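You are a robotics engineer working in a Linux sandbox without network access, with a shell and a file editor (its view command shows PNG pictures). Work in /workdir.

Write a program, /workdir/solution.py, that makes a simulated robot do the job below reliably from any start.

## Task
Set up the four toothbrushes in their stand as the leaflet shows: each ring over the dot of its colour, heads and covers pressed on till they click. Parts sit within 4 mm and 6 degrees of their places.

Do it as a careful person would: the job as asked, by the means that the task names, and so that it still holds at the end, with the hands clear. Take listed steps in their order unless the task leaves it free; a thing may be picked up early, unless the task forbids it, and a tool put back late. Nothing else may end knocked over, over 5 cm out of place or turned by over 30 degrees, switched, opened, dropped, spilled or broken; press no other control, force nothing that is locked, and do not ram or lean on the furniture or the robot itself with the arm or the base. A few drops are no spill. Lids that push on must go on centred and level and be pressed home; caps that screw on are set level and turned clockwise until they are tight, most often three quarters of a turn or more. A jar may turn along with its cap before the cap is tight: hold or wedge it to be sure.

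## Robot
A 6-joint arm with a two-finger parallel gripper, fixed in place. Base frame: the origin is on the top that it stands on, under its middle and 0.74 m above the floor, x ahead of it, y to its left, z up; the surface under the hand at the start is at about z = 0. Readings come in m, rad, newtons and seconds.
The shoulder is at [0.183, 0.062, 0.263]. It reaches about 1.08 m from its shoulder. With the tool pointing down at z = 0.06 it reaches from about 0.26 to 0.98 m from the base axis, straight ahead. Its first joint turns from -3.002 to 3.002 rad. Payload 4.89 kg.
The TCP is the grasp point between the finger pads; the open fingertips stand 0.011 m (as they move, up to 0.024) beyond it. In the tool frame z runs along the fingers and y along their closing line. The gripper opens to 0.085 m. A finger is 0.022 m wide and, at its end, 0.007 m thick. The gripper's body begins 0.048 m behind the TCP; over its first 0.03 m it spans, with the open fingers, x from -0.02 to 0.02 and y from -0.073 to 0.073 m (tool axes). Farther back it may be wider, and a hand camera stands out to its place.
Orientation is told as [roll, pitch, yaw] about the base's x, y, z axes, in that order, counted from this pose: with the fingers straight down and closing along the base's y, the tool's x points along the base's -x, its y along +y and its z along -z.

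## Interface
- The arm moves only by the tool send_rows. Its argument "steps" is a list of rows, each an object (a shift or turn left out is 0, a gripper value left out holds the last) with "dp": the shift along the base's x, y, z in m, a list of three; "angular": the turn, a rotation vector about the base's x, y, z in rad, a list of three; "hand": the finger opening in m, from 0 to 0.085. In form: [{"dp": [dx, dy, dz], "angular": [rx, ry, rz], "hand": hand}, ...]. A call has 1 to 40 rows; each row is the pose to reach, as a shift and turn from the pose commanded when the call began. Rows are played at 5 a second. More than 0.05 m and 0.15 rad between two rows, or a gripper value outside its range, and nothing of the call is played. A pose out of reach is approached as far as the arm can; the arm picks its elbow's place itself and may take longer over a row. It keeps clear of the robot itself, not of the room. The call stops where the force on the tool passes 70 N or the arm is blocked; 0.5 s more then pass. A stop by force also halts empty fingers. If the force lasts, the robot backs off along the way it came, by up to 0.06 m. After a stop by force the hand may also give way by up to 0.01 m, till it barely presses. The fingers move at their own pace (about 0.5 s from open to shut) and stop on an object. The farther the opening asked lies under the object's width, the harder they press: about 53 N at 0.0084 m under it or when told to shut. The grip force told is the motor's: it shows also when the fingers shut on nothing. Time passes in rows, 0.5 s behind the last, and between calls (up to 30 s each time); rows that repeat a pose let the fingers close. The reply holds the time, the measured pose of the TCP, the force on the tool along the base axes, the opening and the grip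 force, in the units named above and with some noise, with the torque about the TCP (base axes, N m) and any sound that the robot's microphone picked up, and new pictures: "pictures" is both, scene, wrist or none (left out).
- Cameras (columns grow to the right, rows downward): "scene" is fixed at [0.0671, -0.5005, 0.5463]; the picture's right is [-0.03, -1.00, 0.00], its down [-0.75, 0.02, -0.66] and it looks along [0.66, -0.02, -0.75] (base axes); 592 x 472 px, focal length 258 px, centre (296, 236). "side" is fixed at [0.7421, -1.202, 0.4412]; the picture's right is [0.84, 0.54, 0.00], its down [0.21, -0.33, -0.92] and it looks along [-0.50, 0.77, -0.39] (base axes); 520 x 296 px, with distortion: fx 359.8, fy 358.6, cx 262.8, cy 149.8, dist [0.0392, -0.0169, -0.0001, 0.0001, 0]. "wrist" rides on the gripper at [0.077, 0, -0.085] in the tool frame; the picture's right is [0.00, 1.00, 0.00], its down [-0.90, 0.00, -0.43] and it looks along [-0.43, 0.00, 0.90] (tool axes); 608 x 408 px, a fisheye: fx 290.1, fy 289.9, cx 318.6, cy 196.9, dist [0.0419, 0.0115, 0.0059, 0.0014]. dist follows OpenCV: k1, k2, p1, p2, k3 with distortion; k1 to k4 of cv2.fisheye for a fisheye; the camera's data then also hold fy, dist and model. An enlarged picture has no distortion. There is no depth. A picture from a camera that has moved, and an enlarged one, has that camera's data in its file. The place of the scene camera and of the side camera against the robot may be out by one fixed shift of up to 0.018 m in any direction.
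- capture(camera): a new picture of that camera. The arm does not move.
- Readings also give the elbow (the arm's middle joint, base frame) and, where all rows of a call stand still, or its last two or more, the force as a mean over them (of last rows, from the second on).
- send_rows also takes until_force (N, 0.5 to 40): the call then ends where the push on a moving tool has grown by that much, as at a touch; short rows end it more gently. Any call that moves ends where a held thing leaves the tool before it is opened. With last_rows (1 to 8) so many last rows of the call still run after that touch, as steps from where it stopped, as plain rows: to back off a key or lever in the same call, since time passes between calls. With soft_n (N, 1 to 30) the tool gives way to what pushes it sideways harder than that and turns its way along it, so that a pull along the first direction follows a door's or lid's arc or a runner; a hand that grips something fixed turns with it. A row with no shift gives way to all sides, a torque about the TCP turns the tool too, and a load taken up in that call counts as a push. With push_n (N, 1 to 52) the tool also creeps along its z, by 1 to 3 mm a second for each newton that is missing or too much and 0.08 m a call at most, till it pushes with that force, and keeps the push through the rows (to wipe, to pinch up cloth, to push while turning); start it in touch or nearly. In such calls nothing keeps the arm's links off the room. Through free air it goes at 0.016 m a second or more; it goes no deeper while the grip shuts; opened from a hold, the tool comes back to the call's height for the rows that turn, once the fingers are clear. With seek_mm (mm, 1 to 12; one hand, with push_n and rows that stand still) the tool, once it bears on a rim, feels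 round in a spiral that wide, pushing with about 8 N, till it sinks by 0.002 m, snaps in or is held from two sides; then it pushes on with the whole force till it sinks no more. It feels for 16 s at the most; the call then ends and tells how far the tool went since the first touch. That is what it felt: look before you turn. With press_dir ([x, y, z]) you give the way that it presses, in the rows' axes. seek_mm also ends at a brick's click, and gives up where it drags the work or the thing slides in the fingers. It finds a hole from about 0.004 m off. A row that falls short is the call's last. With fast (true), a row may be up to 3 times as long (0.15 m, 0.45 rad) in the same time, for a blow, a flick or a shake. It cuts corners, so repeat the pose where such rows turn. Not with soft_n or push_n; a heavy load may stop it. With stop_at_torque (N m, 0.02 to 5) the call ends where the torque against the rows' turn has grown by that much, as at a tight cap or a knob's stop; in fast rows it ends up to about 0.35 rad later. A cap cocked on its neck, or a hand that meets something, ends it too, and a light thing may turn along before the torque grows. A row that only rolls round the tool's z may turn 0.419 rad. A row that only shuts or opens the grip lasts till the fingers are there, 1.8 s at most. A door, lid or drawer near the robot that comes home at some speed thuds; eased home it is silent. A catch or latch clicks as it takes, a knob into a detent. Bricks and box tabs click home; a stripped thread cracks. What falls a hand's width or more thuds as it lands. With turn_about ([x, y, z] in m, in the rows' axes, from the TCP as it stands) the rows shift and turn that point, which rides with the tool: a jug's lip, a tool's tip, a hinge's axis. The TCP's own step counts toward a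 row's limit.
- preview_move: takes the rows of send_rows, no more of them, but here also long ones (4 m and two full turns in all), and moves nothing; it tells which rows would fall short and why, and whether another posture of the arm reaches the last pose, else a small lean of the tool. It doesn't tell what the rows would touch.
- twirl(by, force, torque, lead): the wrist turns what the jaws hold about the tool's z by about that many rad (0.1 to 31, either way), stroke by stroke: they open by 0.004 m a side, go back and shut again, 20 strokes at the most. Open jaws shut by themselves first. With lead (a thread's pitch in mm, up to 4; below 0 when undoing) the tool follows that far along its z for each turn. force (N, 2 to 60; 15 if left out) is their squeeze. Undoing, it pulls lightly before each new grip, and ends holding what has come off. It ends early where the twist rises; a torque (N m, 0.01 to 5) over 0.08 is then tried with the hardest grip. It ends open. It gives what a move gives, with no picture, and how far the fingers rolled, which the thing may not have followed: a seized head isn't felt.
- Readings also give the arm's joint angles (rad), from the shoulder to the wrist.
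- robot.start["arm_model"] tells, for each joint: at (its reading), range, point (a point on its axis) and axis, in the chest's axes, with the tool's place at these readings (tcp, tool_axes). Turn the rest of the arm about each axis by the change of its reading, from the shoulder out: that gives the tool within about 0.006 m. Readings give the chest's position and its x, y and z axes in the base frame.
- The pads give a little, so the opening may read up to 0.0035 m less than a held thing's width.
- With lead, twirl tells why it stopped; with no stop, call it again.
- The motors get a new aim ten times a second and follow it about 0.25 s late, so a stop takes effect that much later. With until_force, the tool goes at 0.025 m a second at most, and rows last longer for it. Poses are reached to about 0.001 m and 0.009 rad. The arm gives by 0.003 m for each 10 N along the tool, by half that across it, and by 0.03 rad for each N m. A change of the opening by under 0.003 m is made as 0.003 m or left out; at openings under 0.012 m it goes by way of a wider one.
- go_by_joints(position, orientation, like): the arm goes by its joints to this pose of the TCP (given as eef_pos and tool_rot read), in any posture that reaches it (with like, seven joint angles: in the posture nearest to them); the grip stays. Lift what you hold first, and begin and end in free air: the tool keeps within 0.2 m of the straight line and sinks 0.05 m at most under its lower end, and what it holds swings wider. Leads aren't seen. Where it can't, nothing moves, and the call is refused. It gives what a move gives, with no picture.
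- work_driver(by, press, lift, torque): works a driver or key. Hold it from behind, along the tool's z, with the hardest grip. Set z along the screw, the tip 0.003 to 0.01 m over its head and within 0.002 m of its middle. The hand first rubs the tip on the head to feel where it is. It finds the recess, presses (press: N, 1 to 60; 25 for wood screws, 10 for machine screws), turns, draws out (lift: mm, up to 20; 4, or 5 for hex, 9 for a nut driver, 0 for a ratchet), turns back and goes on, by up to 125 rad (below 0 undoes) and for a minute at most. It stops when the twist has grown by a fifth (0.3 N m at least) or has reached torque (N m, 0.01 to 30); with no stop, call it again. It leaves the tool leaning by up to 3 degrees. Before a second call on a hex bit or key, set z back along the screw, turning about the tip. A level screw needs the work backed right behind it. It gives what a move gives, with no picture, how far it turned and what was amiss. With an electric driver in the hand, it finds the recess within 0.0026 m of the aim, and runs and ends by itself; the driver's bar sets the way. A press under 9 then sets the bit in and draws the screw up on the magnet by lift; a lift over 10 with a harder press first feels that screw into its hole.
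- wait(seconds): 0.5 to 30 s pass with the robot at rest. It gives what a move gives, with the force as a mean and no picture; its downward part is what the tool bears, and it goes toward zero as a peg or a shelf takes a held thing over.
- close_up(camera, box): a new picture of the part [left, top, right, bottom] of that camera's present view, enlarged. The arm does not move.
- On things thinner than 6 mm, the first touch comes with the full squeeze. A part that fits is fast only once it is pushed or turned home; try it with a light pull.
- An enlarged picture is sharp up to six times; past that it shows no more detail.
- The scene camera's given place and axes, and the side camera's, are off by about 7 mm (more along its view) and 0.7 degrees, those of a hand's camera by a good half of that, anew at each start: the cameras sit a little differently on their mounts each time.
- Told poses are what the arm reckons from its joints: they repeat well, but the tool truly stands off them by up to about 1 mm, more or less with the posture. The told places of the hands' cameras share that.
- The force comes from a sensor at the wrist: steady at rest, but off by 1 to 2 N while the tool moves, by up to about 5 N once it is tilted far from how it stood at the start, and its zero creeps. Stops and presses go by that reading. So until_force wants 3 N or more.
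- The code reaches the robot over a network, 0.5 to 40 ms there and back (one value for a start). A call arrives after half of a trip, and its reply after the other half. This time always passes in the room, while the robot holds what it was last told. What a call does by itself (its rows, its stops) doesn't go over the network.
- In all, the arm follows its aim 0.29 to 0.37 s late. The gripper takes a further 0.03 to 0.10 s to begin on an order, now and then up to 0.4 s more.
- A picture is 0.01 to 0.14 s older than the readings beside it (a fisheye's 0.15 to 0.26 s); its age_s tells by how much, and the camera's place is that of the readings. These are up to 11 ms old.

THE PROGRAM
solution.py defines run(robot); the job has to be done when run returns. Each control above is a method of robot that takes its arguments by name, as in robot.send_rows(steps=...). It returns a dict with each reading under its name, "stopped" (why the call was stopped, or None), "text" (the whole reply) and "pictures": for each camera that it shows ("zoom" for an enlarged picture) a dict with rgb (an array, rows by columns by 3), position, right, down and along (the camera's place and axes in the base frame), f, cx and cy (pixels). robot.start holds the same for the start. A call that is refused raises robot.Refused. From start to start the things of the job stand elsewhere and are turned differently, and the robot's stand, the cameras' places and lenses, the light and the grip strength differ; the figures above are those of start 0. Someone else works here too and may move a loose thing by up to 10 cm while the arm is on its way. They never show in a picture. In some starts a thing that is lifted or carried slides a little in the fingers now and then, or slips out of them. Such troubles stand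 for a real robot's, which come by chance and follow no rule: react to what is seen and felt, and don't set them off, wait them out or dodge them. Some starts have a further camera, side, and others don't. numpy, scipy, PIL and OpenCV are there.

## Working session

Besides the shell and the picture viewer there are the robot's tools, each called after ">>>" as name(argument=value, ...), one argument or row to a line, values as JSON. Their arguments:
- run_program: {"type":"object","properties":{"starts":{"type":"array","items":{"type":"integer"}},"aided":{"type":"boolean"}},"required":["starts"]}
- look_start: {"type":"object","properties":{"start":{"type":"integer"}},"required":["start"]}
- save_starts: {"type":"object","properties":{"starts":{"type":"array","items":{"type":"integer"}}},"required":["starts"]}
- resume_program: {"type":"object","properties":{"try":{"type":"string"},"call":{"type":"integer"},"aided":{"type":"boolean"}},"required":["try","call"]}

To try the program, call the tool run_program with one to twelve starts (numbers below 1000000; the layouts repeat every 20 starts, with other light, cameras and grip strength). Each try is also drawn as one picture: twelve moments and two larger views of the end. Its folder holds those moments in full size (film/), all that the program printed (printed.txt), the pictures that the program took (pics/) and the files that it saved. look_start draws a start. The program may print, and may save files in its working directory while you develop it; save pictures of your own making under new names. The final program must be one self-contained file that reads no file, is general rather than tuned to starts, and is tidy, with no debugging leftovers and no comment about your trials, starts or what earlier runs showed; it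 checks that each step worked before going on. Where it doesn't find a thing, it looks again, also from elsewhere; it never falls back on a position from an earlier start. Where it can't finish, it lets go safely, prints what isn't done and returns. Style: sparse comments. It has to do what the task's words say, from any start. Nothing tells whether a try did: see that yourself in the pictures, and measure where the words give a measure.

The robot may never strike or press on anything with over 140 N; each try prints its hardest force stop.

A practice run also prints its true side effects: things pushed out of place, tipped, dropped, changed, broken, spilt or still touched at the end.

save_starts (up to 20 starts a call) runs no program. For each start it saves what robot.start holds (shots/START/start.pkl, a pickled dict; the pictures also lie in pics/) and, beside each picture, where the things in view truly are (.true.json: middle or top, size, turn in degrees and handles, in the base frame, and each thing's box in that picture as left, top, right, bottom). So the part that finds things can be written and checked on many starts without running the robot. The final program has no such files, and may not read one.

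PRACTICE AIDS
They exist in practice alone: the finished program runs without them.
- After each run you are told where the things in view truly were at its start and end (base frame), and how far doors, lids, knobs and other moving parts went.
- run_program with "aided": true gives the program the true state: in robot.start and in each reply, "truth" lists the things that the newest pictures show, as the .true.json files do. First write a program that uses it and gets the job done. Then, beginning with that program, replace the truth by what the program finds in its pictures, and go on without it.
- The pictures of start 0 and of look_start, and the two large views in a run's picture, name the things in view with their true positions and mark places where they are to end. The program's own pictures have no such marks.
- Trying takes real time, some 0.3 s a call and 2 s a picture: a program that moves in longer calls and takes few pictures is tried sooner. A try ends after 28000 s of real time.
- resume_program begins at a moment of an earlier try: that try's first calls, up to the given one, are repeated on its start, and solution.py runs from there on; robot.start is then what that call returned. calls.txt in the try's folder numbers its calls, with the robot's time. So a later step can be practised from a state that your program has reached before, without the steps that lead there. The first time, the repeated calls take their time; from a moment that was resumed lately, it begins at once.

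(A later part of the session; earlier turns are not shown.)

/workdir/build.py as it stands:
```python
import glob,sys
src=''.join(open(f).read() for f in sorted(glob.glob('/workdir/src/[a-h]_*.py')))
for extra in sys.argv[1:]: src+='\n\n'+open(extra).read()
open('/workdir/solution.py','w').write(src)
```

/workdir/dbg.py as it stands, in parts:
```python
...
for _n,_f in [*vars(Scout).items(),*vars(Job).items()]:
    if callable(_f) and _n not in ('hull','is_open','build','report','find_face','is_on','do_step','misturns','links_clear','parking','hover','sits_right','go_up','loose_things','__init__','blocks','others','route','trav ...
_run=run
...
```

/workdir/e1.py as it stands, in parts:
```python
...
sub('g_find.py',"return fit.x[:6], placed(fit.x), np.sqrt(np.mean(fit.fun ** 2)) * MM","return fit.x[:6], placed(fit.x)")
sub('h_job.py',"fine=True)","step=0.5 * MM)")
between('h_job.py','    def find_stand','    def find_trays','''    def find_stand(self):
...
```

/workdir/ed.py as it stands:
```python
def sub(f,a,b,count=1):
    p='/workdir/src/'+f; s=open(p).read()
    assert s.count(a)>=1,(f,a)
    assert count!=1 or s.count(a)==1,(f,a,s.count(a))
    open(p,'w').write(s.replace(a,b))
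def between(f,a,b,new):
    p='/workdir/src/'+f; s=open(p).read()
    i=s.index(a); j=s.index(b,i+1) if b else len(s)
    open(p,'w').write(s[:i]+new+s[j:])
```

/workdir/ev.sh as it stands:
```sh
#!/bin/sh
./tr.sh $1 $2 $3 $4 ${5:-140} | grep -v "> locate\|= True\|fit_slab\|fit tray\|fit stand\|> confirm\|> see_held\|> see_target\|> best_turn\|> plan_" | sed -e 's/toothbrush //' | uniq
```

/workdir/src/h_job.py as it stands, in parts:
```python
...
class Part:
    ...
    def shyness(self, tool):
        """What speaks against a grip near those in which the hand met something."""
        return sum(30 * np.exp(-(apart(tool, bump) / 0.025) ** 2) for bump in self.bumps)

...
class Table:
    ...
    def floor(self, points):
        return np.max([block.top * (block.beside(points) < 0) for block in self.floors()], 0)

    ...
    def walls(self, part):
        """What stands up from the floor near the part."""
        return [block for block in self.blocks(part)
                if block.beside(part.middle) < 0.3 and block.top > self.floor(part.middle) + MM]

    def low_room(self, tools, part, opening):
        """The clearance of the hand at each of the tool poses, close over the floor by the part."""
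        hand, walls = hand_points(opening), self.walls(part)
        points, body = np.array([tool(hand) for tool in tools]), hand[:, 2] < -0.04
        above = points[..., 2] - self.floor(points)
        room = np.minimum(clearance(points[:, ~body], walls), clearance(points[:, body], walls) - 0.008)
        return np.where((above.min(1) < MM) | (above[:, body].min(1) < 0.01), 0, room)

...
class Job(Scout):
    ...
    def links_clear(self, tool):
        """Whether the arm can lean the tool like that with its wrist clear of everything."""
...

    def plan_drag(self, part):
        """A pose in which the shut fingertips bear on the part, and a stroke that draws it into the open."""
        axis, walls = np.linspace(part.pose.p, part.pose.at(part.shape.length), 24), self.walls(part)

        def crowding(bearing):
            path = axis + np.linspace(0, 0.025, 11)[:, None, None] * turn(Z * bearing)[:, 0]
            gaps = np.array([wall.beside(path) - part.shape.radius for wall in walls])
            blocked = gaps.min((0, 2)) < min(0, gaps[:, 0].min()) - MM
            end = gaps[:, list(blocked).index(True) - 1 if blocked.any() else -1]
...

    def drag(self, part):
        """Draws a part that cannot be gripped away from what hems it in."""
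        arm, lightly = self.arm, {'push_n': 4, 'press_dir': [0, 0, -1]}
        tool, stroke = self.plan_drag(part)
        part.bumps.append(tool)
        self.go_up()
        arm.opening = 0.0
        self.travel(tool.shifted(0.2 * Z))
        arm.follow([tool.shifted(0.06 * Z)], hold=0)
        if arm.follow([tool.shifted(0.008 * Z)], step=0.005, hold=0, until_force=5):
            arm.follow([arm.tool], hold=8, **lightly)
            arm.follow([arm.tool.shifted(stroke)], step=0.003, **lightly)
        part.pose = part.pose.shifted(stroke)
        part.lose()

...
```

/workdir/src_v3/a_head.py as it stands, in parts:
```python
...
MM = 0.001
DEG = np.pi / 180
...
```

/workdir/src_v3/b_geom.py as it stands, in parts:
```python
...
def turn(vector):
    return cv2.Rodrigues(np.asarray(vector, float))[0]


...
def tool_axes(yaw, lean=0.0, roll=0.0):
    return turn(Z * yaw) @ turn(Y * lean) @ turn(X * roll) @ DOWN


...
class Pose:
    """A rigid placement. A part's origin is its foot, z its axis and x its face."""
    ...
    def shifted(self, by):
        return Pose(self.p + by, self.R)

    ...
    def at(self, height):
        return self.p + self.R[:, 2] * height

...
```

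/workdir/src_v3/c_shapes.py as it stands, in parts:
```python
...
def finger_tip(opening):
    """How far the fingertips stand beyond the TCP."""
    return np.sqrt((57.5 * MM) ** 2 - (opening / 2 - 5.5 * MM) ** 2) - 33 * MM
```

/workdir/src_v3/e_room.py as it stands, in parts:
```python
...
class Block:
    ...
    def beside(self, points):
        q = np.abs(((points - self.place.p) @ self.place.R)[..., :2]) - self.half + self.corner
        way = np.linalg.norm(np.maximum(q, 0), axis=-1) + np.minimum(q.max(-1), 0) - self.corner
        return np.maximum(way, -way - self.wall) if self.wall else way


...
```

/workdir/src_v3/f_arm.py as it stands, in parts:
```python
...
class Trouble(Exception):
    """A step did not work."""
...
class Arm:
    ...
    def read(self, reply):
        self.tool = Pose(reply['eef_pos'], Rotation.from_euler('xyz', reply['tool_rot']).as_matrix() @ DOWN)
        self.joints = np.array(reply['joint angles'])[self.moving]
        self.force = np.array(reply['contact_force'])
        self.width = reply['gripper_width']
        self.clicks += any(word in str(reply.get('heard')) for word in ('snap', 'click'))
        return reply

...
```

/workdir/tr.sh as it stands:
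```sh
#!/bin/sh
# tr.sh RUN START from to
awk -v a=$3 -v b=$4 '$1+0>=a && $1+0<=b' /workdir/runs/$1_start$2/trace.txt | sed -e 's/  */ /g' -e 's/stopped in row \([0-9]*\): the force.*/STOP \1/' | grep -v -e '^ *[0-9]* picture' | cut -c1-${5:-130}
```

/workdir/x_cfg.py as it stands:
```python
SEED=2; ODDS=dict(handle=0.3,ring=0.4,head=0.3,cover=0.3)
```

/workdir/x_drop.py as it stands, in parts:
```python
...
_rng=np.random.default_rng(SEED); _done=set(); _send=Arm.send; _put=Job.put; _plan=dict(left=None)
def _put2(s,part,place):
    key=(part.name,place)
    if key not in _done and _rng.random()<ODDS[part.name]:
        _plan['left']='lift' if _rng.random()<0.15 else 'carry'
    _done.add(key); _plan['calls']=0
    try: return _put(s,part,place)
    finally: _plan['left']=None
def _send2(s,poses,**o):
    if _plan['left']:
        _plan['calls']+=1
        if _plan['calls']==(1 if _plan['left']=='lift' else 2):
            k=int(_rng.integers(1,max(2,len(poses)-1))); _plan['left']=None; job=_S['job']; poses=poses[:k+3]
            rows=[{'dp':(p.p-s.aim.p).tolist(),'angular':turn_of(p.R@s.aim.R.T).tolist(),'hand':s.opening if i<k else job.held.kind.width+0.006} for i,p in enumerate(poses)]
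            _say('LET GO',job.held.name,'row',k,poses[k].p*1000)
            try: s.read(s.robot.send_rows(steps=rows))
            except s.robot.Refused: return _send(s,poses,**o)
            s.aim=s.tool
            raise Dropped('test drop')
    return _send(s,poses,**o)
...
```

View /workdir/v/a.png

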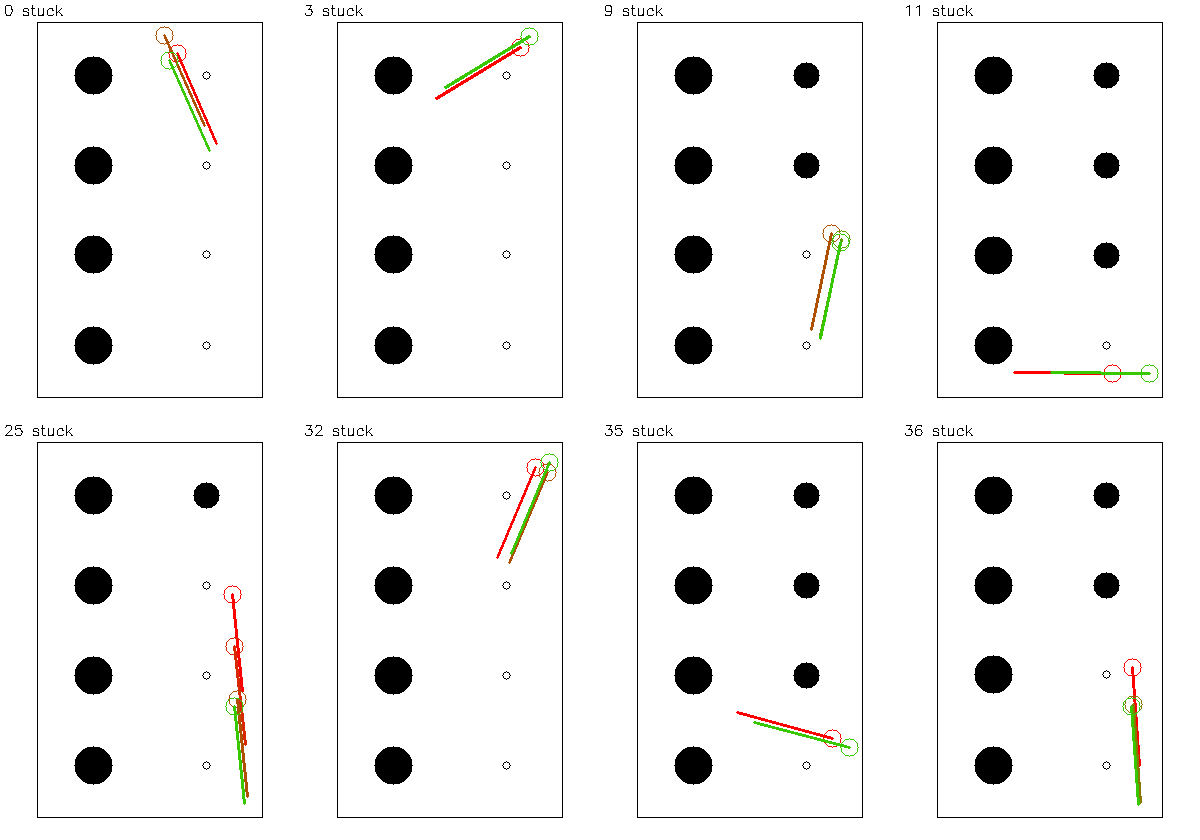

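```bash
cd /workdir; cat > /tmp/e.py <<'EOF'
from ed import *
between('h_job.py','''    def plan_drag(self, part):''','''    def drag(self, part):''','''    def open_spots(self, part):
        """Shifts that take a part along the floor to where the hand has more room, the best first."""
        pose, kind = part.pose, part.kind
        axis = np.linspace(pose.p, pose.at(part.shape.length), 24)
        paths = np.array([np.arange(17)[:, None] * 0.005 * turn(Z * a)[:, 0] for a in np.arange(24) * 15 * DEG])
        gaps = np.min([wall.beside(axis + paths[:, :, None]) for wall in self.walls(part)], (0, 3), initial=1)
        free = np.minimum.accumulate(gaps, 1) > min(gaps[0, 0], part.shape.radius) - MM
        shifts = paths[:, 1:][free[:, 1:]]
        ends = pose.at((kind.low + kind.high) / 2 if part.lying else 0) * (1, 1, 0) + shifts
        ends[:, 2] = self.floor(ends) + 0.004
        yaws = pose.heading + np.arange(0, 360, 180 if part.lying else 45) * DEG
        tools = [Pose(end - axes[:, 2] * finger_tip(kind.opening), axes) for end in ends
                 for axes in [tool_axes(yaw, 0, roll) for yaw in yaws for roll in (0, 0.1, -0.1)]]
        room = self.low_room(tools, part, kind.opening).reshape(len(ends), -1).max(1) if tools else np.zeros(0)
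        return shifts[np.argsort(0.05 * np.linalg.norm(shifts, axis=1) - np.minimum(room, 0.006))]

    def plan_drag(self, part):
        """A pose in which the shut fingertips bear on the part, and a stroke that draws it into the open.
        A lying part rolls under the fingertips by half of what they move across it."""
        crests, axis = [part.pose.at(part.shape.length)], part.pose.R[:, 2]
        if part.lying:
            crests = [part.pose.at(part.kind.high * t) + Z * part.shape.radius for t in (0.2, 0.55, 0.9)]
        tilts = np.radians([0, 14, -14, 28, -28])
        for shift in self.open_spots(part)[:12:3]:
            across = (shift - shift @ axis * axis) * part.lying
            share = min(1.0, 0.012 / (np.linalg.norm(across) + 1e-9))
            stroke, lead = (shift + across) * share, across * share / 2
            tools, costs = [], []
            for yaw, lean, roll, crest in itertools.product(np.arange(8) * np.pi / 4, tilts, tilts, crests):
                axes = tool_axes(part.pose.heading + yaw, lean, roll)
                tools.append(Pose(crest - lead - finger_tip(0) * axes[:, 2], axes))
                costs.append(8 * (abs(lean) + abs(roll)) + 300 * abs(lead @ axes[:, 1]) + part.shyness(tools[-1]))
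            room = np.min([self.low_room([tool.shifted(stroke * t) for tool in tools], part, 0) for t in (0, 0.5, 1)], 0)
            for i in np.argsort(costs + (np.maximum(0.005 - room, 0) / 0.0015) ** 2):
                if room[i] > MM and self.links_clear(tools[i]):
                    return tools[i], stroke
        raise Trouble('there is no way to get at it')

''')
sub('h_job.py','return np.where((above.min(1) < MM) | (above[:, body].min(1) < 0.01), 0, room)','return np.where((above.min(1) < MM) | (above[:, body].min(1) < 0.01), -0.02, room)')
EOF
./go.sh; export OMP_NUM_THREADS=1 OPENBLAS_NUM_THREADS=1; time python3 dt2.py 40
```

```text
built
[1, 0, 0, 1, 1, 1, 0, 0, 0, 'stuck', 2, 1, 0, 0, 0, 0, 0, 0, 2, 0, 0, 0, 1, 0, 4, 1, 0, 0, 'stuck', 0, 0, 1, 1, 0, 'stuck', 1, 1, 0, 'stuck', 0] Counter({0: 22, 1: 11, 'stuck': 4, 2: 2, 4: 1})
real	1m22.575s
user	2m32.659s
sys	0m3.051s
```

```bash
cd /workdir; sed -i "s/_rng.random()<0.15 else/_rng.random()<LIFT else/" x_drop.py; python3 - <<'EOF'
s=open('/workdir/x_drop.py').read()
s=s.replace("_plan['left']=None; job=_S['job']; poses=poses[:k+3]","k=k if _plan['left']!='lift' else max(k,min(3,len(poses)-2)); wob=np.r_[_rng.uniform(-WOB,WOB,2),0]*(_plan['left']=='lift'); poses=[p.shifted(wob*(i>=k-1)) for i,p in enumerate(poses)]; _plan['left']=None; job=_S['job']; poses=poses[:k+3]")
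open('/workdir/x_drop.py','w').write(s)
s=open('/workdir/dbg.py').read()
s=s.replace("('hull','is_open',","('hull','is_open','open_spots',")
open('/workdir/dbg.py','w').write(s)
EOF
echo "SEED=3; LIFT=1; WOB=0.004; ODDS=dict(handle=0.25,ring=0.4,head=0.75,cover=0.25)" > x_cfg.py; python3 build.py dbg.py x_cfg.py x_drop.py; python3 -c "import solution"
```

```text
(no output)
```

>>> run_program(
  starts=[2,4,7,11,16,18],
  aided=true,
)

```text
start 2: the program ran to its end; ended at 1028 s after 543 calls; force stops 0; side effects: none; picture: runs/031_start2/film.png
truly, at the start (base frame, m): toothbrush stand middle [0.328, -0.578, 0.018], turned -4.0 degrees; toothbrush handle middle [0.297, -0.88, 0.078], turned 90.0 degrees; blue marker ring middle [0.393, -0.742, 0.008], turned 119.0 degrees; toothbrush handle middle [0.297, -0.82, 0.078], turned 90.0 degrees; pink marker ring middle [0.373, -0.88, 0.008], turned 90.0 degrees; toothbrush handle middle [0.297, -0.76, 0.078], turned 90.0 degrees; green marker ring middle [0.373, -0.7, 0.008], turned 90.0 degrees; toothbrush handle middle [0.297, -0.7, 0.078], turned 90.0 degrees; orange marker ring middle [0.373, -0.82, 0.008], turned 90.0 degrees; sonic brush head middle [0.374, -0.3, 0.037], turned 90.0 degrees; travel cover middle [0.297, -0.3, 0.047], turned 90.0 degrees; sonic brush head middle [0.374, -0.24, 0.037], turned 90.0 degrees; travel cover middle [0.297, -0.24, 0.047], turned 90.0 degrees; sonic brush head middle [0.374, -0.18, 0.037], turned 90.0 degrees; travel cover middle [0.297, -0.18, 0.047], turned 90.0 degrees; sonic brush head middle [0.374, -0.12, 0.037], turned 90.0 degrees
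truly, at the end (base frame, m): toothbrush stand middle [0.328, -0.578, 0.018], turned -4.0 degrees; toothbrush handle middle [0.419, -0.584, 0.082], turned -4.0 degrees; blue marker ring middle [0.238, -0.572, 0.13], turned 44.0 degrees; toothbrush handle middle [0.358, -0.581, 0.082], turned -5.0 degrees; pink marker ring middle [0.299, -0.577, 0.13], turned -56.0 degrees; toothbrush handle middle [0.298, -0.577, 0.082], turned -4.0 degrees; green marker ring middle [0.358, -0.58, 0.13], turned 6.0 degrees; toothbrush handle middle [0.238, -0.572, 0.082], turned -4.0 degrees; orange marker ring middle [0.419, -0.584, 0.13], turned -33.0 degrees; sonic brush head middle [0.238, -0.573, 0.168], turned -4.0 degrees; travel cover middle [0.238, -0.572, 0.163], turned -14.0 degrees; sonic brush head middle [0.298, -0.578, 0.168], turned -5.0 degrees; travel cover middle [0.298, -0.577, 0.163], turned -98.0 degrees; sonic brush head middle [0.358, -0.581, 0.168], turned -4.0 degrees; travel cover middle [0.358, -0.581, 0.163], turned -93.0 degrees; sonic brush head middle [0.419, -0.585, 0.168], turned -4.0 degrees
real 1044 s, cpu 52 s, pictures 143

start 4: the program ran to its end; ended at 1330 s after 699 calls; force stops 0; side effects: none; picture: runs/031_start4/film.png
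truly, at the start (base frame, m): toothbrush stand middle [0.396, -0.557, 0.018], turned 133.0 degrees; toothbrush handle middle [0.297, -0.93, 0.078], turned 90.0 degrees; blue marker ring middle [0.387, -0.869, 0.008], turned 63.0 degrees; toothbrush handle middle [0.297, -0.87, 0.078], turned 90.0 degrees; pink marker ring middle [0.373, -0.93, 0.008], turned 90.0 degrees; toothbrush handle middle [0.297, -0.81, 0.078], turned 90.0 degrees; green marker ring middle [0.373, -0.75, 0.008], turned 90.0 degrees; toothbrush handle middle [0.297, -0.75, 0.078], turned 90.0 degrees; orange marker ring middle [0.432, -0.857, 0.004], turned 3.0 degrees; sonic brush head middle [0.374, -0.35, 0.037], turned 90.0 degrees; travel cover middle [0.297, -0.35, 0.047], turned 90.0 degrees; sonic brush head middle [0.374, -0.29, 0.037], turned 90.0 degrees; travel cover middle [0.297, -0.29, 0.047], turned 90.0 degrees; sonic brush head middle [0.374, -0.23, 0.037], turned 90.0 degrees; travel cover middle [0.297, -0.23, 0.047], turned 90.0 degrees; sonic brush head middle [0.374, -0.17, 0.037], turned 90.0 degrees
truly, at the end (base frame, m): toothbrush stand middle [0.396, -0.557, 0.018], turned 133.0 degrees; toothbrush handle middle [0.335, -0.492, 0.082], turned 133.0 degrees; blue marker ring middle [0.459, -0.623, 0.13], turned 98.0 degrees; toothbrush handle middle [0.375, -0.535, 0.082], turned 133.0 degrees; pink marker ring middle [0.415, -0.579, 0.13], turned 143.0 degrees; toothbrush handle middle [0.415, -0.579, 0.082], turned 132.0 degrees; green marker ring middle [0.375, -0.535, 0.13], turned 113.0 degrees; toothbrush handle middle [0.458, -0.623, 0.082], turned 132.0 degrees; orange marker ring middle [0.335, -0.492, 0.13], turned -15.0 degrees; sonic brush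 head middle [0.375, -0.535, 0.168], turned 133.0 degrees; travel cover middle [0.458, -0.623, 0.163], turned 52.0 degrees; sonic brush head middle [0.416, -0.579, 0.168], turned 133.0 degrees; travel cover middle [0.415, -0.579, 0.163], turned 127.0 degrees; sonic brush head middle [0.459, -0.622, 0.168], turned 133.0 degrees; travel cover middle [0.375, -0.535, 0.163], turned 133.0 degrees; sonic brush head middle [0.335, -0.491, 0.168], turned 133.0 degrees
real 1382 s, cpu 158 s, pictures 200

start 7: the program ran to its end; ended at 1419 s after 723 calls; force stops 0; side effects: none; picture: runs/031_start7/film.png
truly, at the start (base frame, m): toothbrush stand middle [0.356, -0.527, 0.018], turned 50.0 degrees; toothbrush handle middle [0.297, -0.93, 0.078], turned 90.0 degrees; blue marker ring middle [0.354, -0.869, 0.008], turned -48.0 degrees; toothbrush handle middle [0.297, -0.87, 0.078], turned 90.0 degrees; pink marker ring middle [0.373, -0.93, 0.008], turned 90.0 degrees; toothbrush handle middle [0.297, -0.81, 0.078], turned 90.0 degrees; green marker ring middle [0.373, -0.75, 0.008], turned 90.0 degrees; toothbrush handle middle [0.297, -0.75, 0.078], turned 90.0 degrees; orange marker ring middle [0.445, -0.79, 0.004], turned -145.0 degrees; sonic brush head middle [0.374, -0.35, 0.037], turned 90.0 degrees; travel cover middle [0.297, -0.35, 0.047], turned 90.0 degrees; sonic brush head middle [0.374, -0.29, 0.037], turned 90.0 degrees; travel cover middle [0.297, -0.29, 0.047], turned 90.0 degrees; sonic brush head middle [0.374, -0.23, 0.037], turned 90.0 degrees; travel cover middle [0.297, -0.23, 0.047], turned 90.0 degrees; sonic brush head middle [0.374, -0.17, 0.037], turned 90.0 degrees
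truly, at the end (base frame, m): toothbrush stand middle [0.356, -0.527, 0.018], turned 50.0 degrees; toothbrush handle middle [0.413, -0.458, 0.082], turned 52.0 degrees; blue marker ring middle [0.298, -0.595, 0.13], turned -49.0 degrees; toothbrush handle middle [0.375, -0.504, 0.082], turned 48.0 degrees; pink marker ring middle [0.336, -0.55, 0.13], turned 116.0 degrees; toothbrush handle middle [0.336, -0.55, 0.082], turned 48.0 degrees; green marker ring middle [0.375, -0.505, 0.13], turned 39.0 degrees; toothbrush handle middle [0.298, -0.595, 0.082], turned 49.0 degrees; orange marker ring middle [0.413, -0.458, 0.13], turned 99.0 degrees; sonic brush head middle [0.376, -0.505, 0.168], turned 49.0 degrees; travel cover middle [0.298, -0.595, 0.163], turned 33.0 degrees; sonic brush head middle [0.337, -0.55, 0.168], turned 49.0 degrees; travel cover middle [0.336, -0.55, 0.163], turned 49.0 degrees; sonic brush head middle [0.298, -0.596, 0.168], turned 50.0 degrees; travel cover middle [0.375, -0.504, 0.163], turned -46.0 degrees; sonic brush head middle [0.414, -0.459, 0.168], turned 51.0 degrees
real 1480 s, cpu 154 s, pictures 182

start 11: the program ran to its end; ended at 4052 s after 1652 calls; force stops 0; side effects: none; picture: runs/031_start11/film.png
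truly, at the start (base frame, m): toothbrush stand middle [0.329, -0.568, 0.018], turned 7.0 degrees; toothbrush handle middle [0.281, -0.871, 0.078], turned 83.0 degrees; blue marker ring middle [0.393, -0.78, 0.008], turned -85.0 degrees; toothbrush handle middle [0.289, -0.811, 0.078], turned 83.0 degrees; pink marker ring middle [0.356, -0.88, 0.008], turned 83.0 degrees; toothbrush handle middle [0.297, -0.752, 0.078], turned 83.0 degrees; green marker ring middle [0.38, -0.702, 0.008], turned 83.0 degrees; toothbrush handle middle [0.304, -0.692, 0.078], turned 83.0 degrees; orange marker ring middle [0.387, -0.818, 0.008], turned -2.0 degrees; sonic brush head middle [0.374, -0.3, 0.037], turned 90.0 degrees; travel cover middle [0.297, -0.3, 0.047], turned 90.0 degrees; sonic brush head middle [0.374, -0.24, 0.037], turned 90.0 degrees; travel cover middle [0.297, -0.24, 0.047], turned 90.0 degrees; sonic brush head middle [0.374, -0.18, 0.037], turned 90.0 degrees; travel cover middle [0.297, -0.18, 0.047], turned 90.0 degrees; sonic brush head middle [0.374, -0.12, 0.037], turned 90.0 degrees
truly, at the end (base frame, m): toothbrush stand middle [0.329, -0.568, 0.018], turned 7.0 degrees; toothbrush handle middle [0.419, -0.556, 0.082], turned 6.0 degrees; blue marker ring middle [0.239, -0.579, 0.13], turned 171.0 degrees; toothbrush handle middle [0.359, -0.563, 0.082], turned 6.0 degrees; pink marker ring middle [0.3, -0.57, 0.13], turned -61.0 degrees; toothbrush handle middle [0.3, -0.571, 0.082], turned 6.0 degrees; green marker ring middle [0.359, -0.564, 0.13], turned -59.0 degrees; toothbrush handle middle [0.239, -0.578, 0.082], turned 6.0 degrees; orange marker ring middle [0.419, -0.557, 0.13], turned -108.0 degrees; sonic brush head middle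 [0.332, -0.422, 0.006], turned 120.0 degrees; travel cover middle [0.3, -0.571, 0.163], turned -74.0 degrees; sonic brush head middle [0.3, -0.571, 0.168], turned 6.0 degrees; travel cover middle [0.359, -0.563, 0.163], turned 6.0 degrees; sonic brush head middle [0.516, -0.203, 0.033], turned -35.0 degrees; travel cover middle [0.299, -0.191, 0.047], turned 89.0 degrees; sonic brush head middle [0.359, -0.564, 0.168], turned 7.0 degrees
The head of the blue brush is not done: it could not be stood up.
The cover of the blue brush is not done: it was not put on.
The head of the orange brush is not done: test drop.
The cover of the orange brush is not done: it was not put on.
real 4029 s, cpu 899 s, pictures 435

start 16: the program ran to its end; ended at 935 s after 525 calls; force stops 0; side effects: none; picture: runs/031_start16/film.png
truly, at the start (base frame, m): toothbrush stand middle [0.335, -0.499, 0.018], turned -58.0 degrees; toothbrush handle middle [0.301, -0.885, 0.078], turned 92.0 degrees; blue marker ring middle [0.425, -0.806, 0.004], turned -82.0 degrees; toothbrush handle middle [0.299, -0.825, 0.078], turned 92.0 degrees; pink marker ring middle [0.377, -0.882, 0.008], turned 92.0 degrees; toothbrush handle middle [0.296, -0.765, 0.078], turned 92.0 degrees; green marker ring middle [0.37, -0.702, 0.008], turned 92.0 degrees; toothbrush handle middle [0.294, -0.705, 0.078], turned 92.0 degrees; orange marker ring middle [0.453, -0.765, 0.004], turned 176.0 degrees; sonic brush head middle [0.374, -0.3, 0.037], turned 90.0 degrees; travel cover middle [0.297, -0.3, 0.047], turned 90.0 degrees; sonic brush head middle [0.374, -0.24, 0.037], turned 90.0 degrees; travel cover middle [0.297, -0.24, 0.047], turned 90.0 degrees; sonic brush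 head middle [0.374, -0.18, 0.037], turned 90.0 degrees; travel cover middle [0.297, -0.18, 0.047], turned 90.0 degrees; sonic brush head middle [0.374, -0.12, 0.037], turned 90.0 degrees
truly, at the end (base frame, m): toothbrush stand middle [0.335, -0.499, 0.018], turned -58.0 degrees; toothbrush handle middle [0.383, -0.576, 0.082], turned -59.0 degrees; blue marker ring middle [0.287, -0.422, 0.13], turned 156.0 degrees; toothbrush handle middle [0.352, -0.524, 0.082], turned -58.0 degrees; pink marker ring middle [0.319, -0.473, 0.13], turned 13.0 degrees; toothbrush handle middle [0.32, -0.473, 0.082], turned -59.0 degrees; green marker ring middle [0.352, -0.524, 0.13], turned -55.0 degrees; toothbrush handle middle [0.288, -0.422, 0.082], turned -58.0 degrees; orange marker ring middle [0.383, -0.576, 0.13], turned 39.0 degrees; sonic brush head middle [0.287, -0.423, 0.168], turned -58.0 degrees; travel cover middle [0.288, -0.422, 0.163], turned -138.0 degrees; sonic brush head middle [0.319, -0.473, 0.168], turned -58.0 degrees; travel cover middle [0.32, -0.473, 0.163], turned -148.0 degrees; sonic brush head middle [0.351, -0.524, 0.168], turned -57.0 degrees; travel cover middle [0.352, -0.524, 0.163], turned -63.0 degrees; sonic brush head middle [0.383, -0.576, 0.168], turned -58.0 degrees
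real 985 s, cpu 48 s, pictures 133

start 18: the program ran to its end; ended at 1402 s after 746 calls; force stops 0; side effects: none; picture: runs/031_start18/film.png
truly, at the start (base frame, m): toothbrush stand middle [0.335, -0.543, 0.018], turned 9.0 degrees; toothbrush handle middle [0.297, -0.83, 0.078], turned 90.0 degrees; blue marker ring middle [0.357, -0.684, 0.008], turned -16.0 degrees; toothbrush handle middle [0.297, -0.77, 0.078], turned 90.0 degrees; pink marker ring middle [0.373, -0.83, 0.008], turned 90.0 degrees; toothbrush handle middle [0.297, -0.71, 0.078], turned 90.0 degrees; green marker ring middle [0.373, -0.65, 0.008], turned 90.0 degrees; toothbrush handle middle [0.297, -0.65, 0.078], turned 90.0 degrees; orange marker ring middle [0.465, -0.726, 0.004], turned 68.0 degrees; sonic brush head middle [0.374, -0.25, 0.037], turned 90.0 degrees; travel cover middle [0.297, -0.25, 0.047], turned 90.0 degrees; sonic brush head middle [0.374, -0.19, 0.037], turned 90.0 degrees; travel cover middle [0.297, -0.19, 0.047], turned 90.0 degrees; sonic brush head middle [0.374, -0.13, 0.037], turned 90.0 degrees; travel cover middle [0.297, -0.13, 0.047], turned 90.0 degrees; sonic brush head middle [0.374, -0.07, 0.037], turned 90.0 degrees
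truly, at the end (base frame, m): toothbrush stand middle [0.335, -0.544, 0.018], turned 9.0 degrees; toothbrush handle middle [0.424, -0.529, 0.082], turned 8.0 degrees; blue marker ring middle [0.247, -0.557, 0.13], turned -177.0 degrees; toothbrush handle middle [0.365, -0.538, 0.082], turned 13.0 degrees; pink marker ring middle [0.305, -0.548, 0.13], turned -58.0 degrees; toothbrush handle middle [0.305, -0.547, 0.082], turned 9.0 degrees; green marker ring middle [0.365, -0.538, 0.13], turned 18.0 degrees; toothbrush handle middle [0.247, -0.557, 0.082], turned 8.0 degrees; orange marker ring middle [0.425, -0.529, 0.13], turned -28.0 degrees; sonic brush head middle [0.305, -0.548, 0.168], turned 8.0 degrees; travel cover middle [0.247, -0.557, 0.163], turned -72.0 degrees; sonic brush head middle [0.365, -0.539, 0.168], turned 9.0 degrees; travel cover middle [0.305, -0.547, 0.163], turned 39.0 degrees; sonic brush head middle [0.247, -0.558, 0.168], turned 9.0 degrees; travel cover middle [0.365, -0.538, 0.163], turned -90.0 degrees; sonic brush head middle [0.424, -0.53, 0.168], turned 9.0 degrees
real 1450 s, cpu 152 s, pictures 188
```

```bash
cd /workdir; python3 summ.py 031 | cut -c1-150
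```

```text
== 031_start2
117 [pinkring 1] Trouble('it is not where it was')
136 [pinkring 1] LET GO ring row 2 [ 314.4 -843.4   70.1]
137 [pinkring 1] Dropped('test drop')
157 [pinkring 1] Trouble('the fingers met something on the way down')
175 [pinkring 1] Trouble('the fingers met something on the way down')
228 [orangering 3] LET GO ring row 2 [ 374.9 -826.    69.7]
229 [orangering 3] Dropped('test drop')
270 [head 0] LET GO head row 3 [ 370.2 -301.    94.3]
271 [head 0] Dropped('test drop')
295 [head 0] slid 0.0040
318 [head 1] LET GO head row 3 [ 372.6 -237.3   94.3]
319 [head 1] Dropped('test drop')
437 [cover 1] LET GO cover row 3 [ 297.3 -240.6  127.7]
438 [cover 1] Dropped('test drop')
   pinkring 1: fit_on×5 review×4
   orangering 3: fit_on×2 review×1
   head 0: fit_on×2 review×1 search_for×1
   head 1: fit_on×2 review×1 search_for×1
   cover 1: fit_on×2 review×1 search_for×1
== 031_start4
29 [handle 0] LET GO handle row 4 [ 298.7 -748.1  176.5]
30 [handle 0] Dropped('test drop')
119 [bluering 0] LET GO ring row 2 [ 382.4 -873.1   71.3]
120 [bluering 0] Dropped('test drop')
211 [head 0] LET GO head row 3 [ 375.1 -346.7   94.5]
212 [head 0] Dropped('test drop')
241 [head 0] HemmedIn('there is no way to take hold of it')
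300 [head 1] Trouble('the fingers met something on the way down')
313 [head 1] Trouble('the fingers met something on the way down')
327 [head 1] Trouble('the fingers met something on the way down')
340 [head 1] Trouble('the fingers met something on the way down')
353 [head 1] Trouble('the fingers met something on the way down')
367 [head 1] Trouble('the fingers met something on the way down')
405 [head 2] Trouble('it is not where it was')
441 [head 2] slid 0.0049
454 [head 2] LET GO head row 3 [ 514.5 -319.2   89.9]
455 [head 2] Dropped('test drop')
500 [head 3] LET GO head row 4 [ 372.3 -168.7  108.3]
501 [head 3] Dropped('test drop')
596 [cover 1] LET GO cover row 3 [ 295.7 -288.4  129.1]
597 [cover 1] Dropped('test drop')
   handle 0: fit_on×2 review×1 search_for×1
   bluering 0: fit_on×2 review×1
   head 0: fit_on×3 review×2 search_for×2 stand_up×1 drag×1
   head 1: fit_on×7 review×6
   head 2: fit_on×3 review×2 search_for×2 stand_up×1 park×1
   head 3: fit_on×2 review×1 search_for×1 stand_up×1 park×1
   cover 1: fit_on×2 review×1 search_for×1
== 031_start7
29 [handle 0] LET GO handle row 5 [ 294.  -752.3  189.6]
30 [handle 0] Dropped('test drop')
89 [handle 2] slid 0.0049
141 [pinkring 1] LET GO ring row 2 [ 366.  -929.7   72.4]
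142 [pinkring 1] Dropped('test drop')
178 [greenring 2] LET GO ring row 2 [ 374.9 -749.8   69.6]
179 [greenring 2] Dropped('test drop')
238 [head 0] LET GO head row 3 [ 369.  -346.7   93.8]
239 [head 0] Dropped('test drop')
290 [head 1] LET GO head row 3 [ 370.7 -285.2   93.9]
291 [head 1] Dropped('test drop')
352 [head 1] slid 0.0047
389 [head 2] Trouble('it is not where it was')
442 [head 2] slid 0.0042
454 [head 2] LET GO head row 3 [ 519.3 -358.9   89.7]
455 [head 2] Dropped('test drop')
499 [head 3] LET GO head row 4 [ 376.2 -170.   108.5]
500 [head 3] Dropped('test drop')
577 [cover 0] LET GO cover row 3 [ 296.7 -350.8  128.1]
578 [cover 0] Dropped('test drop')
   handle 0: fit_on×2 review×1 search_for×1
   pinkring 1: fit_on×2 review×1
   greenring 2: fit_on×2 review×1
   head 0: fit_on×2 review×1 search_for×1
   head 1: fit_on×2 review×1 search_for×1 stand_up×1 park×2
   head 2: fit_on×3 review×2 search_for×2 stand_up×1 park×2
   head 3: fit_on×2 review×1 search_for×1 stand_up×1 park×1
   cover 0: fit_on×2 review×1 search_for×1
   cover 3: fit_on×2
== 031_start11
48 [handle 1] Dropped('it slipped out of the fingers')
71 [handle 1] Dropped('it slipped out of the fingers')
132 [handle 3] slid 0.0037
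200 [orangering 3] LET GO ring row 2 [ 383.6 -819.7   70.4]
201 [orangering 3] Dropped('test drop')
241 [head 0] LET GO head row 4 [ 369.3 -299.   108.9]
242 [head 0] Dropped('test drop')
330 [head 0] Trouble('it could not be stood up')
397 [head 0] Trouble('it could not be stood up')
462 [head 0] Trouble('it could not be stood up')
528 [head 0] Trouble('it could not be stood up')
594 [head 0] Trouble('it could not be stood up')
660 [head 0] Trouble('it could not be stood up')
725 [head 0] Trouble('it could not be stood up')
790 [head 0] Trouble('it could not be stood up')
857 [head 0] Trouble('it could not be stood up')
896 [head 2] LET GO head row 3 [ 369.9 -182.7   94.2]
897 [head 2] Dropped('test drop')
929 [head 2] HemmedIn('there is no way to take hold of it')
977 [head 2] Trouble('the fingers did not close on it')
993 [head 2] Trouble('it is not where it was')
1097 [head 3] Trouble('it is not where it was')
1411 [head 3] Missing('it was not found')
1441 [head 3] HemmedIn('there is no way to take hold of it')
1484 [head 3] HemmedIn('there is no way to take hold of it')
1562 [head 3] LET GO head row 3 [ 518.1 -202.2   88.8]
1563 [head 3] Dropped('test drop')
   handle 1: fit_on×3 review×2 search_for×2
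   orangering 3: fit_on×2 review×1
   head 0: fit_on×10 review×10 search_for×1 stand_up×9 park×27
   head 2: fit_on×5 review×4 search_for×3 stand_up×2 drag×1
   head 3: fit_on×5 review×5 search_for×4 stand_up×3 drag×2 park×2
== 031_start16
104 [bluering 0] LET GO ring row 2 [ 430.  -807.7   64.7]
105 [bluering 0] Dropped('test drop')
144 [pinkring 1] LET GO ring row 2 [ 375.8 -878.1   71.3]
145 [pinkring 1] Dropped('test drop')
245 [head 1] LET GO head row 3 [ 374.5 -238.5   94.7]
246 [head 1] Dropped('test drop')
293 [head 2] LET GO head row 3 [ 372.4 -177.8   93.3]
294 [head 2] Dropped('test drop')
411 [cover 2] LET GO cover row 3 [ 294.4 -180.5  128.7]
412 [cover 2] Dropped('test drop')
   bluering 0: fit_on×2 review×1
   pinkring 1: fit_on×2 review×1
   head 1: fit_on×2 review×1 search_for×1
   head 2: fit_on×2 review×1 search_for×1
   cover 2: fit_on×2 review×1 search_for×1
== 031_start18
62 [handle 2] LET GO handle row 4 [ 295.5 -767.9  178. ]
63 [handle 2] Dropped('test drop')
141 [pinkring 1] LET GO ring row 2 [ 368.9 -826.4   70.6]
142 [pinkring 1] Dropped('test drop')
179 [greenring 2] LET GO ring row 2 [ 375.7 -653.5   70.3]
180 [greenring 2] Dropped('test drop')
241 [head 0] LET GO head row 3 [ 374.6 -245.5   94. ]
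242 [head 0] Dropped('test drop')
267 [head 0] HemmedIn('there is no way to take hold of it')
326 [head 1] LET GO head row 3 [ 364.4 -199.2   94.7]
327 [head 1] Dropped('test drop')
399 [head 2] Trouble('it is not where it was')
464 [head 2] slid 0.0062
504 [head 3] LET GO head row 4 [370.4 -82.3 108.3]
505 [head 3] Dropped('test drop')
649 [cover 3] LET GO cover row 3 [292.4 -84.1 130.5]
650 [cover 3] Dropped('test drop')
   handle 2: fit_on×2 review×1 search_for×1
   pinkring 1: fit_on×2 review×1
   greenring 2: fit_on×2 review×1
   head 0: fit_on×3 review×2 search_for×2 stand_up×1 drag×1
   head 1: fit_on×2 review×1 search_for×1 stand_up×1 park×1
   head 2: fit_on×2 review×1 search_for×1 stand_up×1 park×2
   head 3: fit_on×2 review×1 search_for×1
   cover 3: fit_on×2 review×1 search_for×1
```

```bash
cd /workdir; ./ev.sh 031 11 255 335 | grep -v "fit ring\|candidates .*ring\|button" | head -120
```

```text
255 fit head [ 377.2 -303.4 4.4] yaw 1.3 tilt 0.2 share 0.12 | err [46. 4.6 27.1] yaw -19.7 (tilt 94)
255 fit head [ 377.6 -303.2 4.4] yaw -1.2 tilt 0.4 share 0.14 | err [46.3 4.8 27.1] yaw -22.2 (tilt 94)
255 fit head [ 373.3 -295.1 4.4] yaw 1.1 tilt 1.4 share 0.20 | err [42.7 13.6 27.1] yaw -19.9 (tilt 94)
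255 = False
256 . 2 rows [ 360.8 -302.7 227.7] F [ 0.1 -0.8 0.1] w 85.1 
256 = False
257 . 10 rows [ 410.8 -369.4 218.4] F [ 0.3 0.4 -1.2] w 85.1 
259 . 7 rows [ 410.3 -229.2 218.2] F [ 0.6 0.2 -1.3] w 85.1 
260 > candidates head ['', ''] [ 369.2 -298.8 0. ] False
260 fit stem [ 377.2 -194.9 4.4] yaw -0.0 tilt 0.0 share 0.17 | err [ 3.2 -14.9 0.2] yaw -0.0 (tilt 0)
260 fit stem [ 356.5 -302.2 4.4] yaw -0.0 tilt 0.0 share 0.21 | err [25.5 5.8 27.1] yaw -21.0 (tilt 94)
260 fit stem [ 376.3 -257.5 4.4] yaw -0.0 tilt 0.0 share 0.22 | err [ 2.3 -17.5 0.1] yaw -0.0 (tilt 0)
260 fit stem [ 308.6 -332.4 4.4] yaw -0.0 tilt 0.0 share 0.23 | err [-22.4 -24.3 27.2] yaw -21.0 (tilt 94)
260 fit stem [ 306.1 -317.4 4.4] yaw 0.0 tilt 0.0 share 0.27 | err [-24.9 -9.4 27.2] yaw -21.0 (tilt 94)
260 = ['[ 306.1 -317.4 4.4] yaw 0.0 tilt 0.0', '[ 308.6 -332.4 4.4] yaw -0.0 tilt 0.0', '[ 376.3 -257.5 4.4] yaw -0.0 tilt 0.0', '[ 356.5 -3
260 > examine head
261 . 10 rows [ 297.9 -321.9 164.5] F [-0.1 -0.1 0.5] w 85.1 
262 fit head [ 308. -317.2 4.4] yaw -1.3 tilt 0.0 share 0.34 | err [-23. -9.2 27.2] yaw -22.3 (tilt 94)
262 fit head [ 305.9 -320.1 4.4] yaw -61.4 tilt 0.1 share 0.40 | err [-25.1 -12.1 27.2] yaw -82.4 (tilt 94)
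262 fit head [ 307.6 -317.5 4.4] yaw -0.5 tilt 9.2 share 0.33 | err [-18.1 -9.4 26.7] yaw -21.5 (tilt 94)
262 = False
263 . 2 rows [ 298.1 -321.5 227.3] F [-0.3 -0.7 0.4] w 85.1 
263 = False
263 > examine head
264 . 5 rows [ 300.3 -337.2 164.1] F [-0.9 -0.5 0.3] w 85.1 
265 fit head [ 304.4 -325.1 4.4] yaw 0.3 tilt 0.1 share 0.20 | err [-26.6 -17.1 27.2] yaw -20.7 (tilt 94)
265 fit head [ 304.7 -325.1 4.4] yaw -63.8 tilt 0.3 share 0.20 | err [-26.3 -17.3 27.2] yaw -84.8 (tilt 94)
265 fit head [ 313.9 -329.1 4.4] yaw 0.6 tilt 14.1 share 0.27 | err [-23. -26.5 26.2] yaw -20.4 (tilt 94)
265 = False
266 . 2 rows [ 300.2 -337. 227.4] F [-0.4 -0.6 0. ] w 85.1 
266 = False
266 > candidates head ['', ''] [ 369.2 -298.8 0. ] True
266 fit stem [ 314.3 -321.7 11. ] yaw 33.5 tilt 90.0 share 0.26 | err [10.7 4.3 1. ] yaw 12.5 (tilt 94)
266 fit stem [ 313.3 -310. 11. ] yaw -171.2 tilt 90.0 share 0.22 | err [14.6 3.1 1. ] yaw 167.8 (tilt 94)
266 fit stem [ 396.4 -329.2 11. ] yaw -96.9 tilt 90.0 share 0.27 | err [ 26.2 -56.6 -26. ] yaw -96.9 (tilt 0)
266 fit stem [ 405.1 -248.5 6.6] yaw -1.3 tilt 90.0 share 0.20 | err [ 63.9 -9. -30.4] yaw -1.3 (tilt 0)
266 fit stem [ 407.7 -326.6 11. ] yaw -2.2 tilt 90.0 share 0.25 | err [ 44. -16.9 1. ] yaw -23.2 (tilt 94)
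266 = ['[ 396.4 -329.2 11. ] yaw -96.9 tilt 90.0', '[ 314.3 -321.7 11. ] yaw 33.5 tilt 90.0', '[ 407.7 -326.6 11. ] yaw -2.2 tilt 90.0', '[ 
266 > examine head
267 . 21 rows [ 372.5 -319.3 181.3] F [ 0.5 -0.5 -0.7] w 85.1 
268 . 15 rows [ 414.7 -309. 155.4] F [ 0.1 0.4 -0.1] w 85.1 
270 . 20 rows [ 395.4 -306.5 155.1] F [-0.3 -0.5 0.3] w 85.1 
271 . 15 rows [ 383.3 -304.9 154.9] F [-0.3 -0.1 0.5] w 85.1 
272 fit stem [ 396.9 -333.9 4.8] yaw 75.3 tilt 89.7 share 0.17 | err [73.8 5.9 -5. ] yaw 54.3 (tilt 94)
272 fit stem [ 410.8 -249.4 10.8] yaw -90.2 tilt 87.3 share 0.18 | err [ 37.7 -42.1 -24.7] yaw -90.2 (tilt 0)
272 fit head [ 395.8 -334.1 6.4] yaw 166.1 tilt 90.1 share 0.18 | err [72.7 5.7 -3.6] yaw 145.1 (tilt 94)
272 = False
273 . 2 rows [ 383.3 -304.3 228.6] F [-0.1 -0.6 0.8] w 85.1 
273 = False
273 > examine head
274 . 12 rows [ 342.5 -322.6 155.4] F [ 0.3 -0.2 0.1] w 85.1 
276 . 18 rows [ 324.2 -296.5 154.3] F [ 0. -0.8 1. ] w 85.1 
277 fit stem [ 310.4 -299.4 -2.3] yaw 16.5 tilt 64.7 share 0.22 | err [ 8.5 13.7 1.8] yaw -4.5 (tilt 94)
277 fit stem [ 361.2 -297.4 12.2] yaw 23.9 tilt 94.6 share 0.68 | err [-0.4 -0.9 -0.5] yaw 2.9 (tilt 94)
277 fit head [ 361.2 -297.4 12.2] yaw 81.6 tilt 94.6 share 0.54 | err [-0.4 -0.9 -0.5] yaw 60.6 (tilt 94)
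277 > stand_up head
277 = (<<run_path>.Pose object at 0x7f71c970ac30>, np.False_)
278 . 2 rows [ 324. -296.1 228.8] F [-1.1 -0.3 0.3] w 85.1 
279 . 22 rows [ 341.6 -305.6 232. ] F [ 1.2 0.4 -1. ] w 85.1 
279 > grasp head
280 . 7 rows [ 340.6 -304. 104.7] F [ 0.8 0.3 -1.4] w 24.4 
281 . 16 rows [ 342. -305.3 33. ] F [ 1.1 0.1 -0.6] w 24.4 
282 . 3 rows [ 342. -305.4 33.1] F [ 1. 0.1 -0.6] w 13.3 
282 > park False
283 . 6 rows [ 342.2 -305. 247.8] F [ 0.8 1. -2.4] w 13.3 
284 . 6 rows [ 344.9 -415.3 228.5] F [ 1.1 0.6 -1.3] w 13.3 
285 . 7 rows [ 344.5 -415.4 59.2] F [ 0.3 0.3 -1.4] w 13.3 
286 . 3 rows [ 345.1 -414.4 41.1] F [ 0.1 0.5 -1.7] w 13.3 
287 . 10 rows [ 344.5 -415.3 29. ] F [ 0.9 0.4 -0.4] w 13.3 STOP 9
287 > release
288 NEW sonic brush head [ 332. -422. 6.] 120.0 94
288 . 3 rows [ 344.5 -415.3 28.9] F [ 1. 0.4 -1.2] w 24.1 
289 . 5 rows [ 344.3 -414.9 100.5] F [ 0.6 0.6 -2.1] w 24.1 
290 . 4 rows [ 344.6 -415.1 241. ] F [ 0.2 0.3 -2.5] w 24.1 
291 . 13 rows [ 333.1 -404.1 150.9] F [-0.4 0. 0.7] w 85.1 
293 . 18 rows [ 349.6 -430.3 150.1] F [ 0.5 0.2 -0.6] w 85.1 
294 fit stem [ 360.6 -406.2 7.7] yaw 91.5 tilt 94.2 share 0.60 | err [ 0.2 -0.5 -0.7] yaw 61.5 (tilt 94)
294 fit stem [ 304.3 -436.9 2.3] yaw -92.3 tilt 95.3 share 0.26 | err [ 0.2 1.9 -6.7] yaw -122.3 (tilt 94)
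294 fit head [ 360.6 -406.2 7.7] yaw 25.7 tilt 94.3 share 0.53 | err [ 0.3 -0.5 -0.7] yaw -4.3 (tilt 94)
294 = (<<run_path>.Pose object at 0x7f71c6d8b7d0>, np.False_)
295 . 2 rows [ 349.6 -430.7 229. ] F [ 0.6 0.3 -1. ] w 85.1 
296 . 21 rows [ 345.5 -420.6 227. ] F [-0.1 -0.4 -0.4] w 85.1 
297 . 14 rows [ 343.6 -415.7 225.7] F [-0.2 -0.2 0.4] w 85.1 
297 > grasp head
298 . 7 rows [ 344.1 -415. 98.1] F [-0.2 -0.2 0.1] w 24.1 
299 . 16 rows [ 343.7 -416.3 25.5] F [0. 0. 0.6] w 24.1 
300 . 3 rows [ 343.7 -416.4 25.5] F [ 0.2 -0.1 0.6] w 13.3 
300 > park False
301 . 6 rows [ 343.6 -415.9 244.8] F [-0.2 -0.1 -0.7] w 13.3 
302 . 4 rows [ 345.4 -415. 226.1] F [ 0.3 -0.1 0.1] w 13.3 
303 . 7 rows [ 345.7 -414.1 56.6] F [0.4 0.3 0.2] w 13.3 
304 . 3 rows [ 345. -414.8 38.3] F [0.3 0.1 0.1] w 13.3 
305 . 10 rows [ 345.5 -415.3 25.3] F [ 1. -0.4 0.6] w 13.3 STOP 8
305 > release
306 . 3 rows [ 345.5 -415.3 25.2] F [ 0.7 -0.2 0.3] w 23.7 
307 . 5 rows [ 345.3 -415.5 97.2] F [ 0.4 -0.4 -0.5] w 23.7 
308 . 4 rows [ 345.4 -415. 239.7] F [ 0.5 -0.3 -0.5] w 23.7 
309 . 21 rows [ 334.2 -403.7 150.1] F [-0.1 0.5 -0.1] w 85.1 
311 . 18 rows [ 349.7 -431.1 150.5] F [ 0.7 0. -0.6] w 85.1 
312 fit stem [ 360.8 -406.8 8. ] yaw 18.4 tilt 94.7 share 0.61 | err [ 0.4 0.2 -0.7] yaw -11.6 (tilt 94)
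312 fit stem [ 305.2 -436.8 3.5] yaw -174.6 tilt 91.5 share 0.31 | err [ 0.1 4.9 -3.4] yaw 155.4 (tilt 94)
312 fit head [ 360.6 -406.9 7.8] yaw -19.1 tilt 94.4 share 0.52 | err [ 0.2 0. -0.7] yaw -49.1 (tilt 94)
312 = (<<run_path>.Pose object at 0x7f71c6d8be90>, np.False_)
313 . 2 rows [ 348.9 -431.6 228.2] F [ 0.2 0.1 -1.2] w 85.1 
314 . 21 rows [ 346. -421.6 226.4] F [ 0. -0.7 0.2] w 85.1 
315 . 14 rows [ 344.1 -416.7 225.5] F [-0.2 -0.2 -0.4] w 85.1 
315 > grasp head
316 . 7 rows [ 343.6 -415.8 98.1] F [-0.1 -0.2 0.2] w 23.7 
317 . 16 rows [ 344. -416.5 25.9] F [ 0.8 -0.1 0. ] w 23.7 
318 . 3 rows [ 344. -416.5 25.9] F [ 0.4 -0.4 0. ] w 13.3 
318 > park False
319 . 6 rows [ 344.1 -416.2 244.9] F [-0.2 0. -0.4] w 13.3 
320 . 4 rows [ 346.2 -414.9 225.8] F [ 0.2 -0.6 -0.1] w 13.3 
321 . 7 rows [ 345.9 -414.4 56.4] F [ 0.3 -0.4 0.5] w 13.3 
322 . 3 rows [ 345.6 -414. 37.9] F [ 0.2 0. -0.5] w 13.3 
323 . 10 rows [ 346.1 -414.5 25.5] F [ 0.2 -0.4 0.4] w 13.3 STOP 9
323 > release
324 . 3 rows [ 346.1 -414.5 25.5] F [-0.1 -0.3 -0.2] w 24.1 
325 . 5 rows [ 345.7 -413.9 97.2] F [ 0.7 -0.2 -0.8] w 24.1 
326 . 4 rows [ 345.8 -413.6 239.6] F [-0.2 -0.2 -1. ] w 24.1 
```

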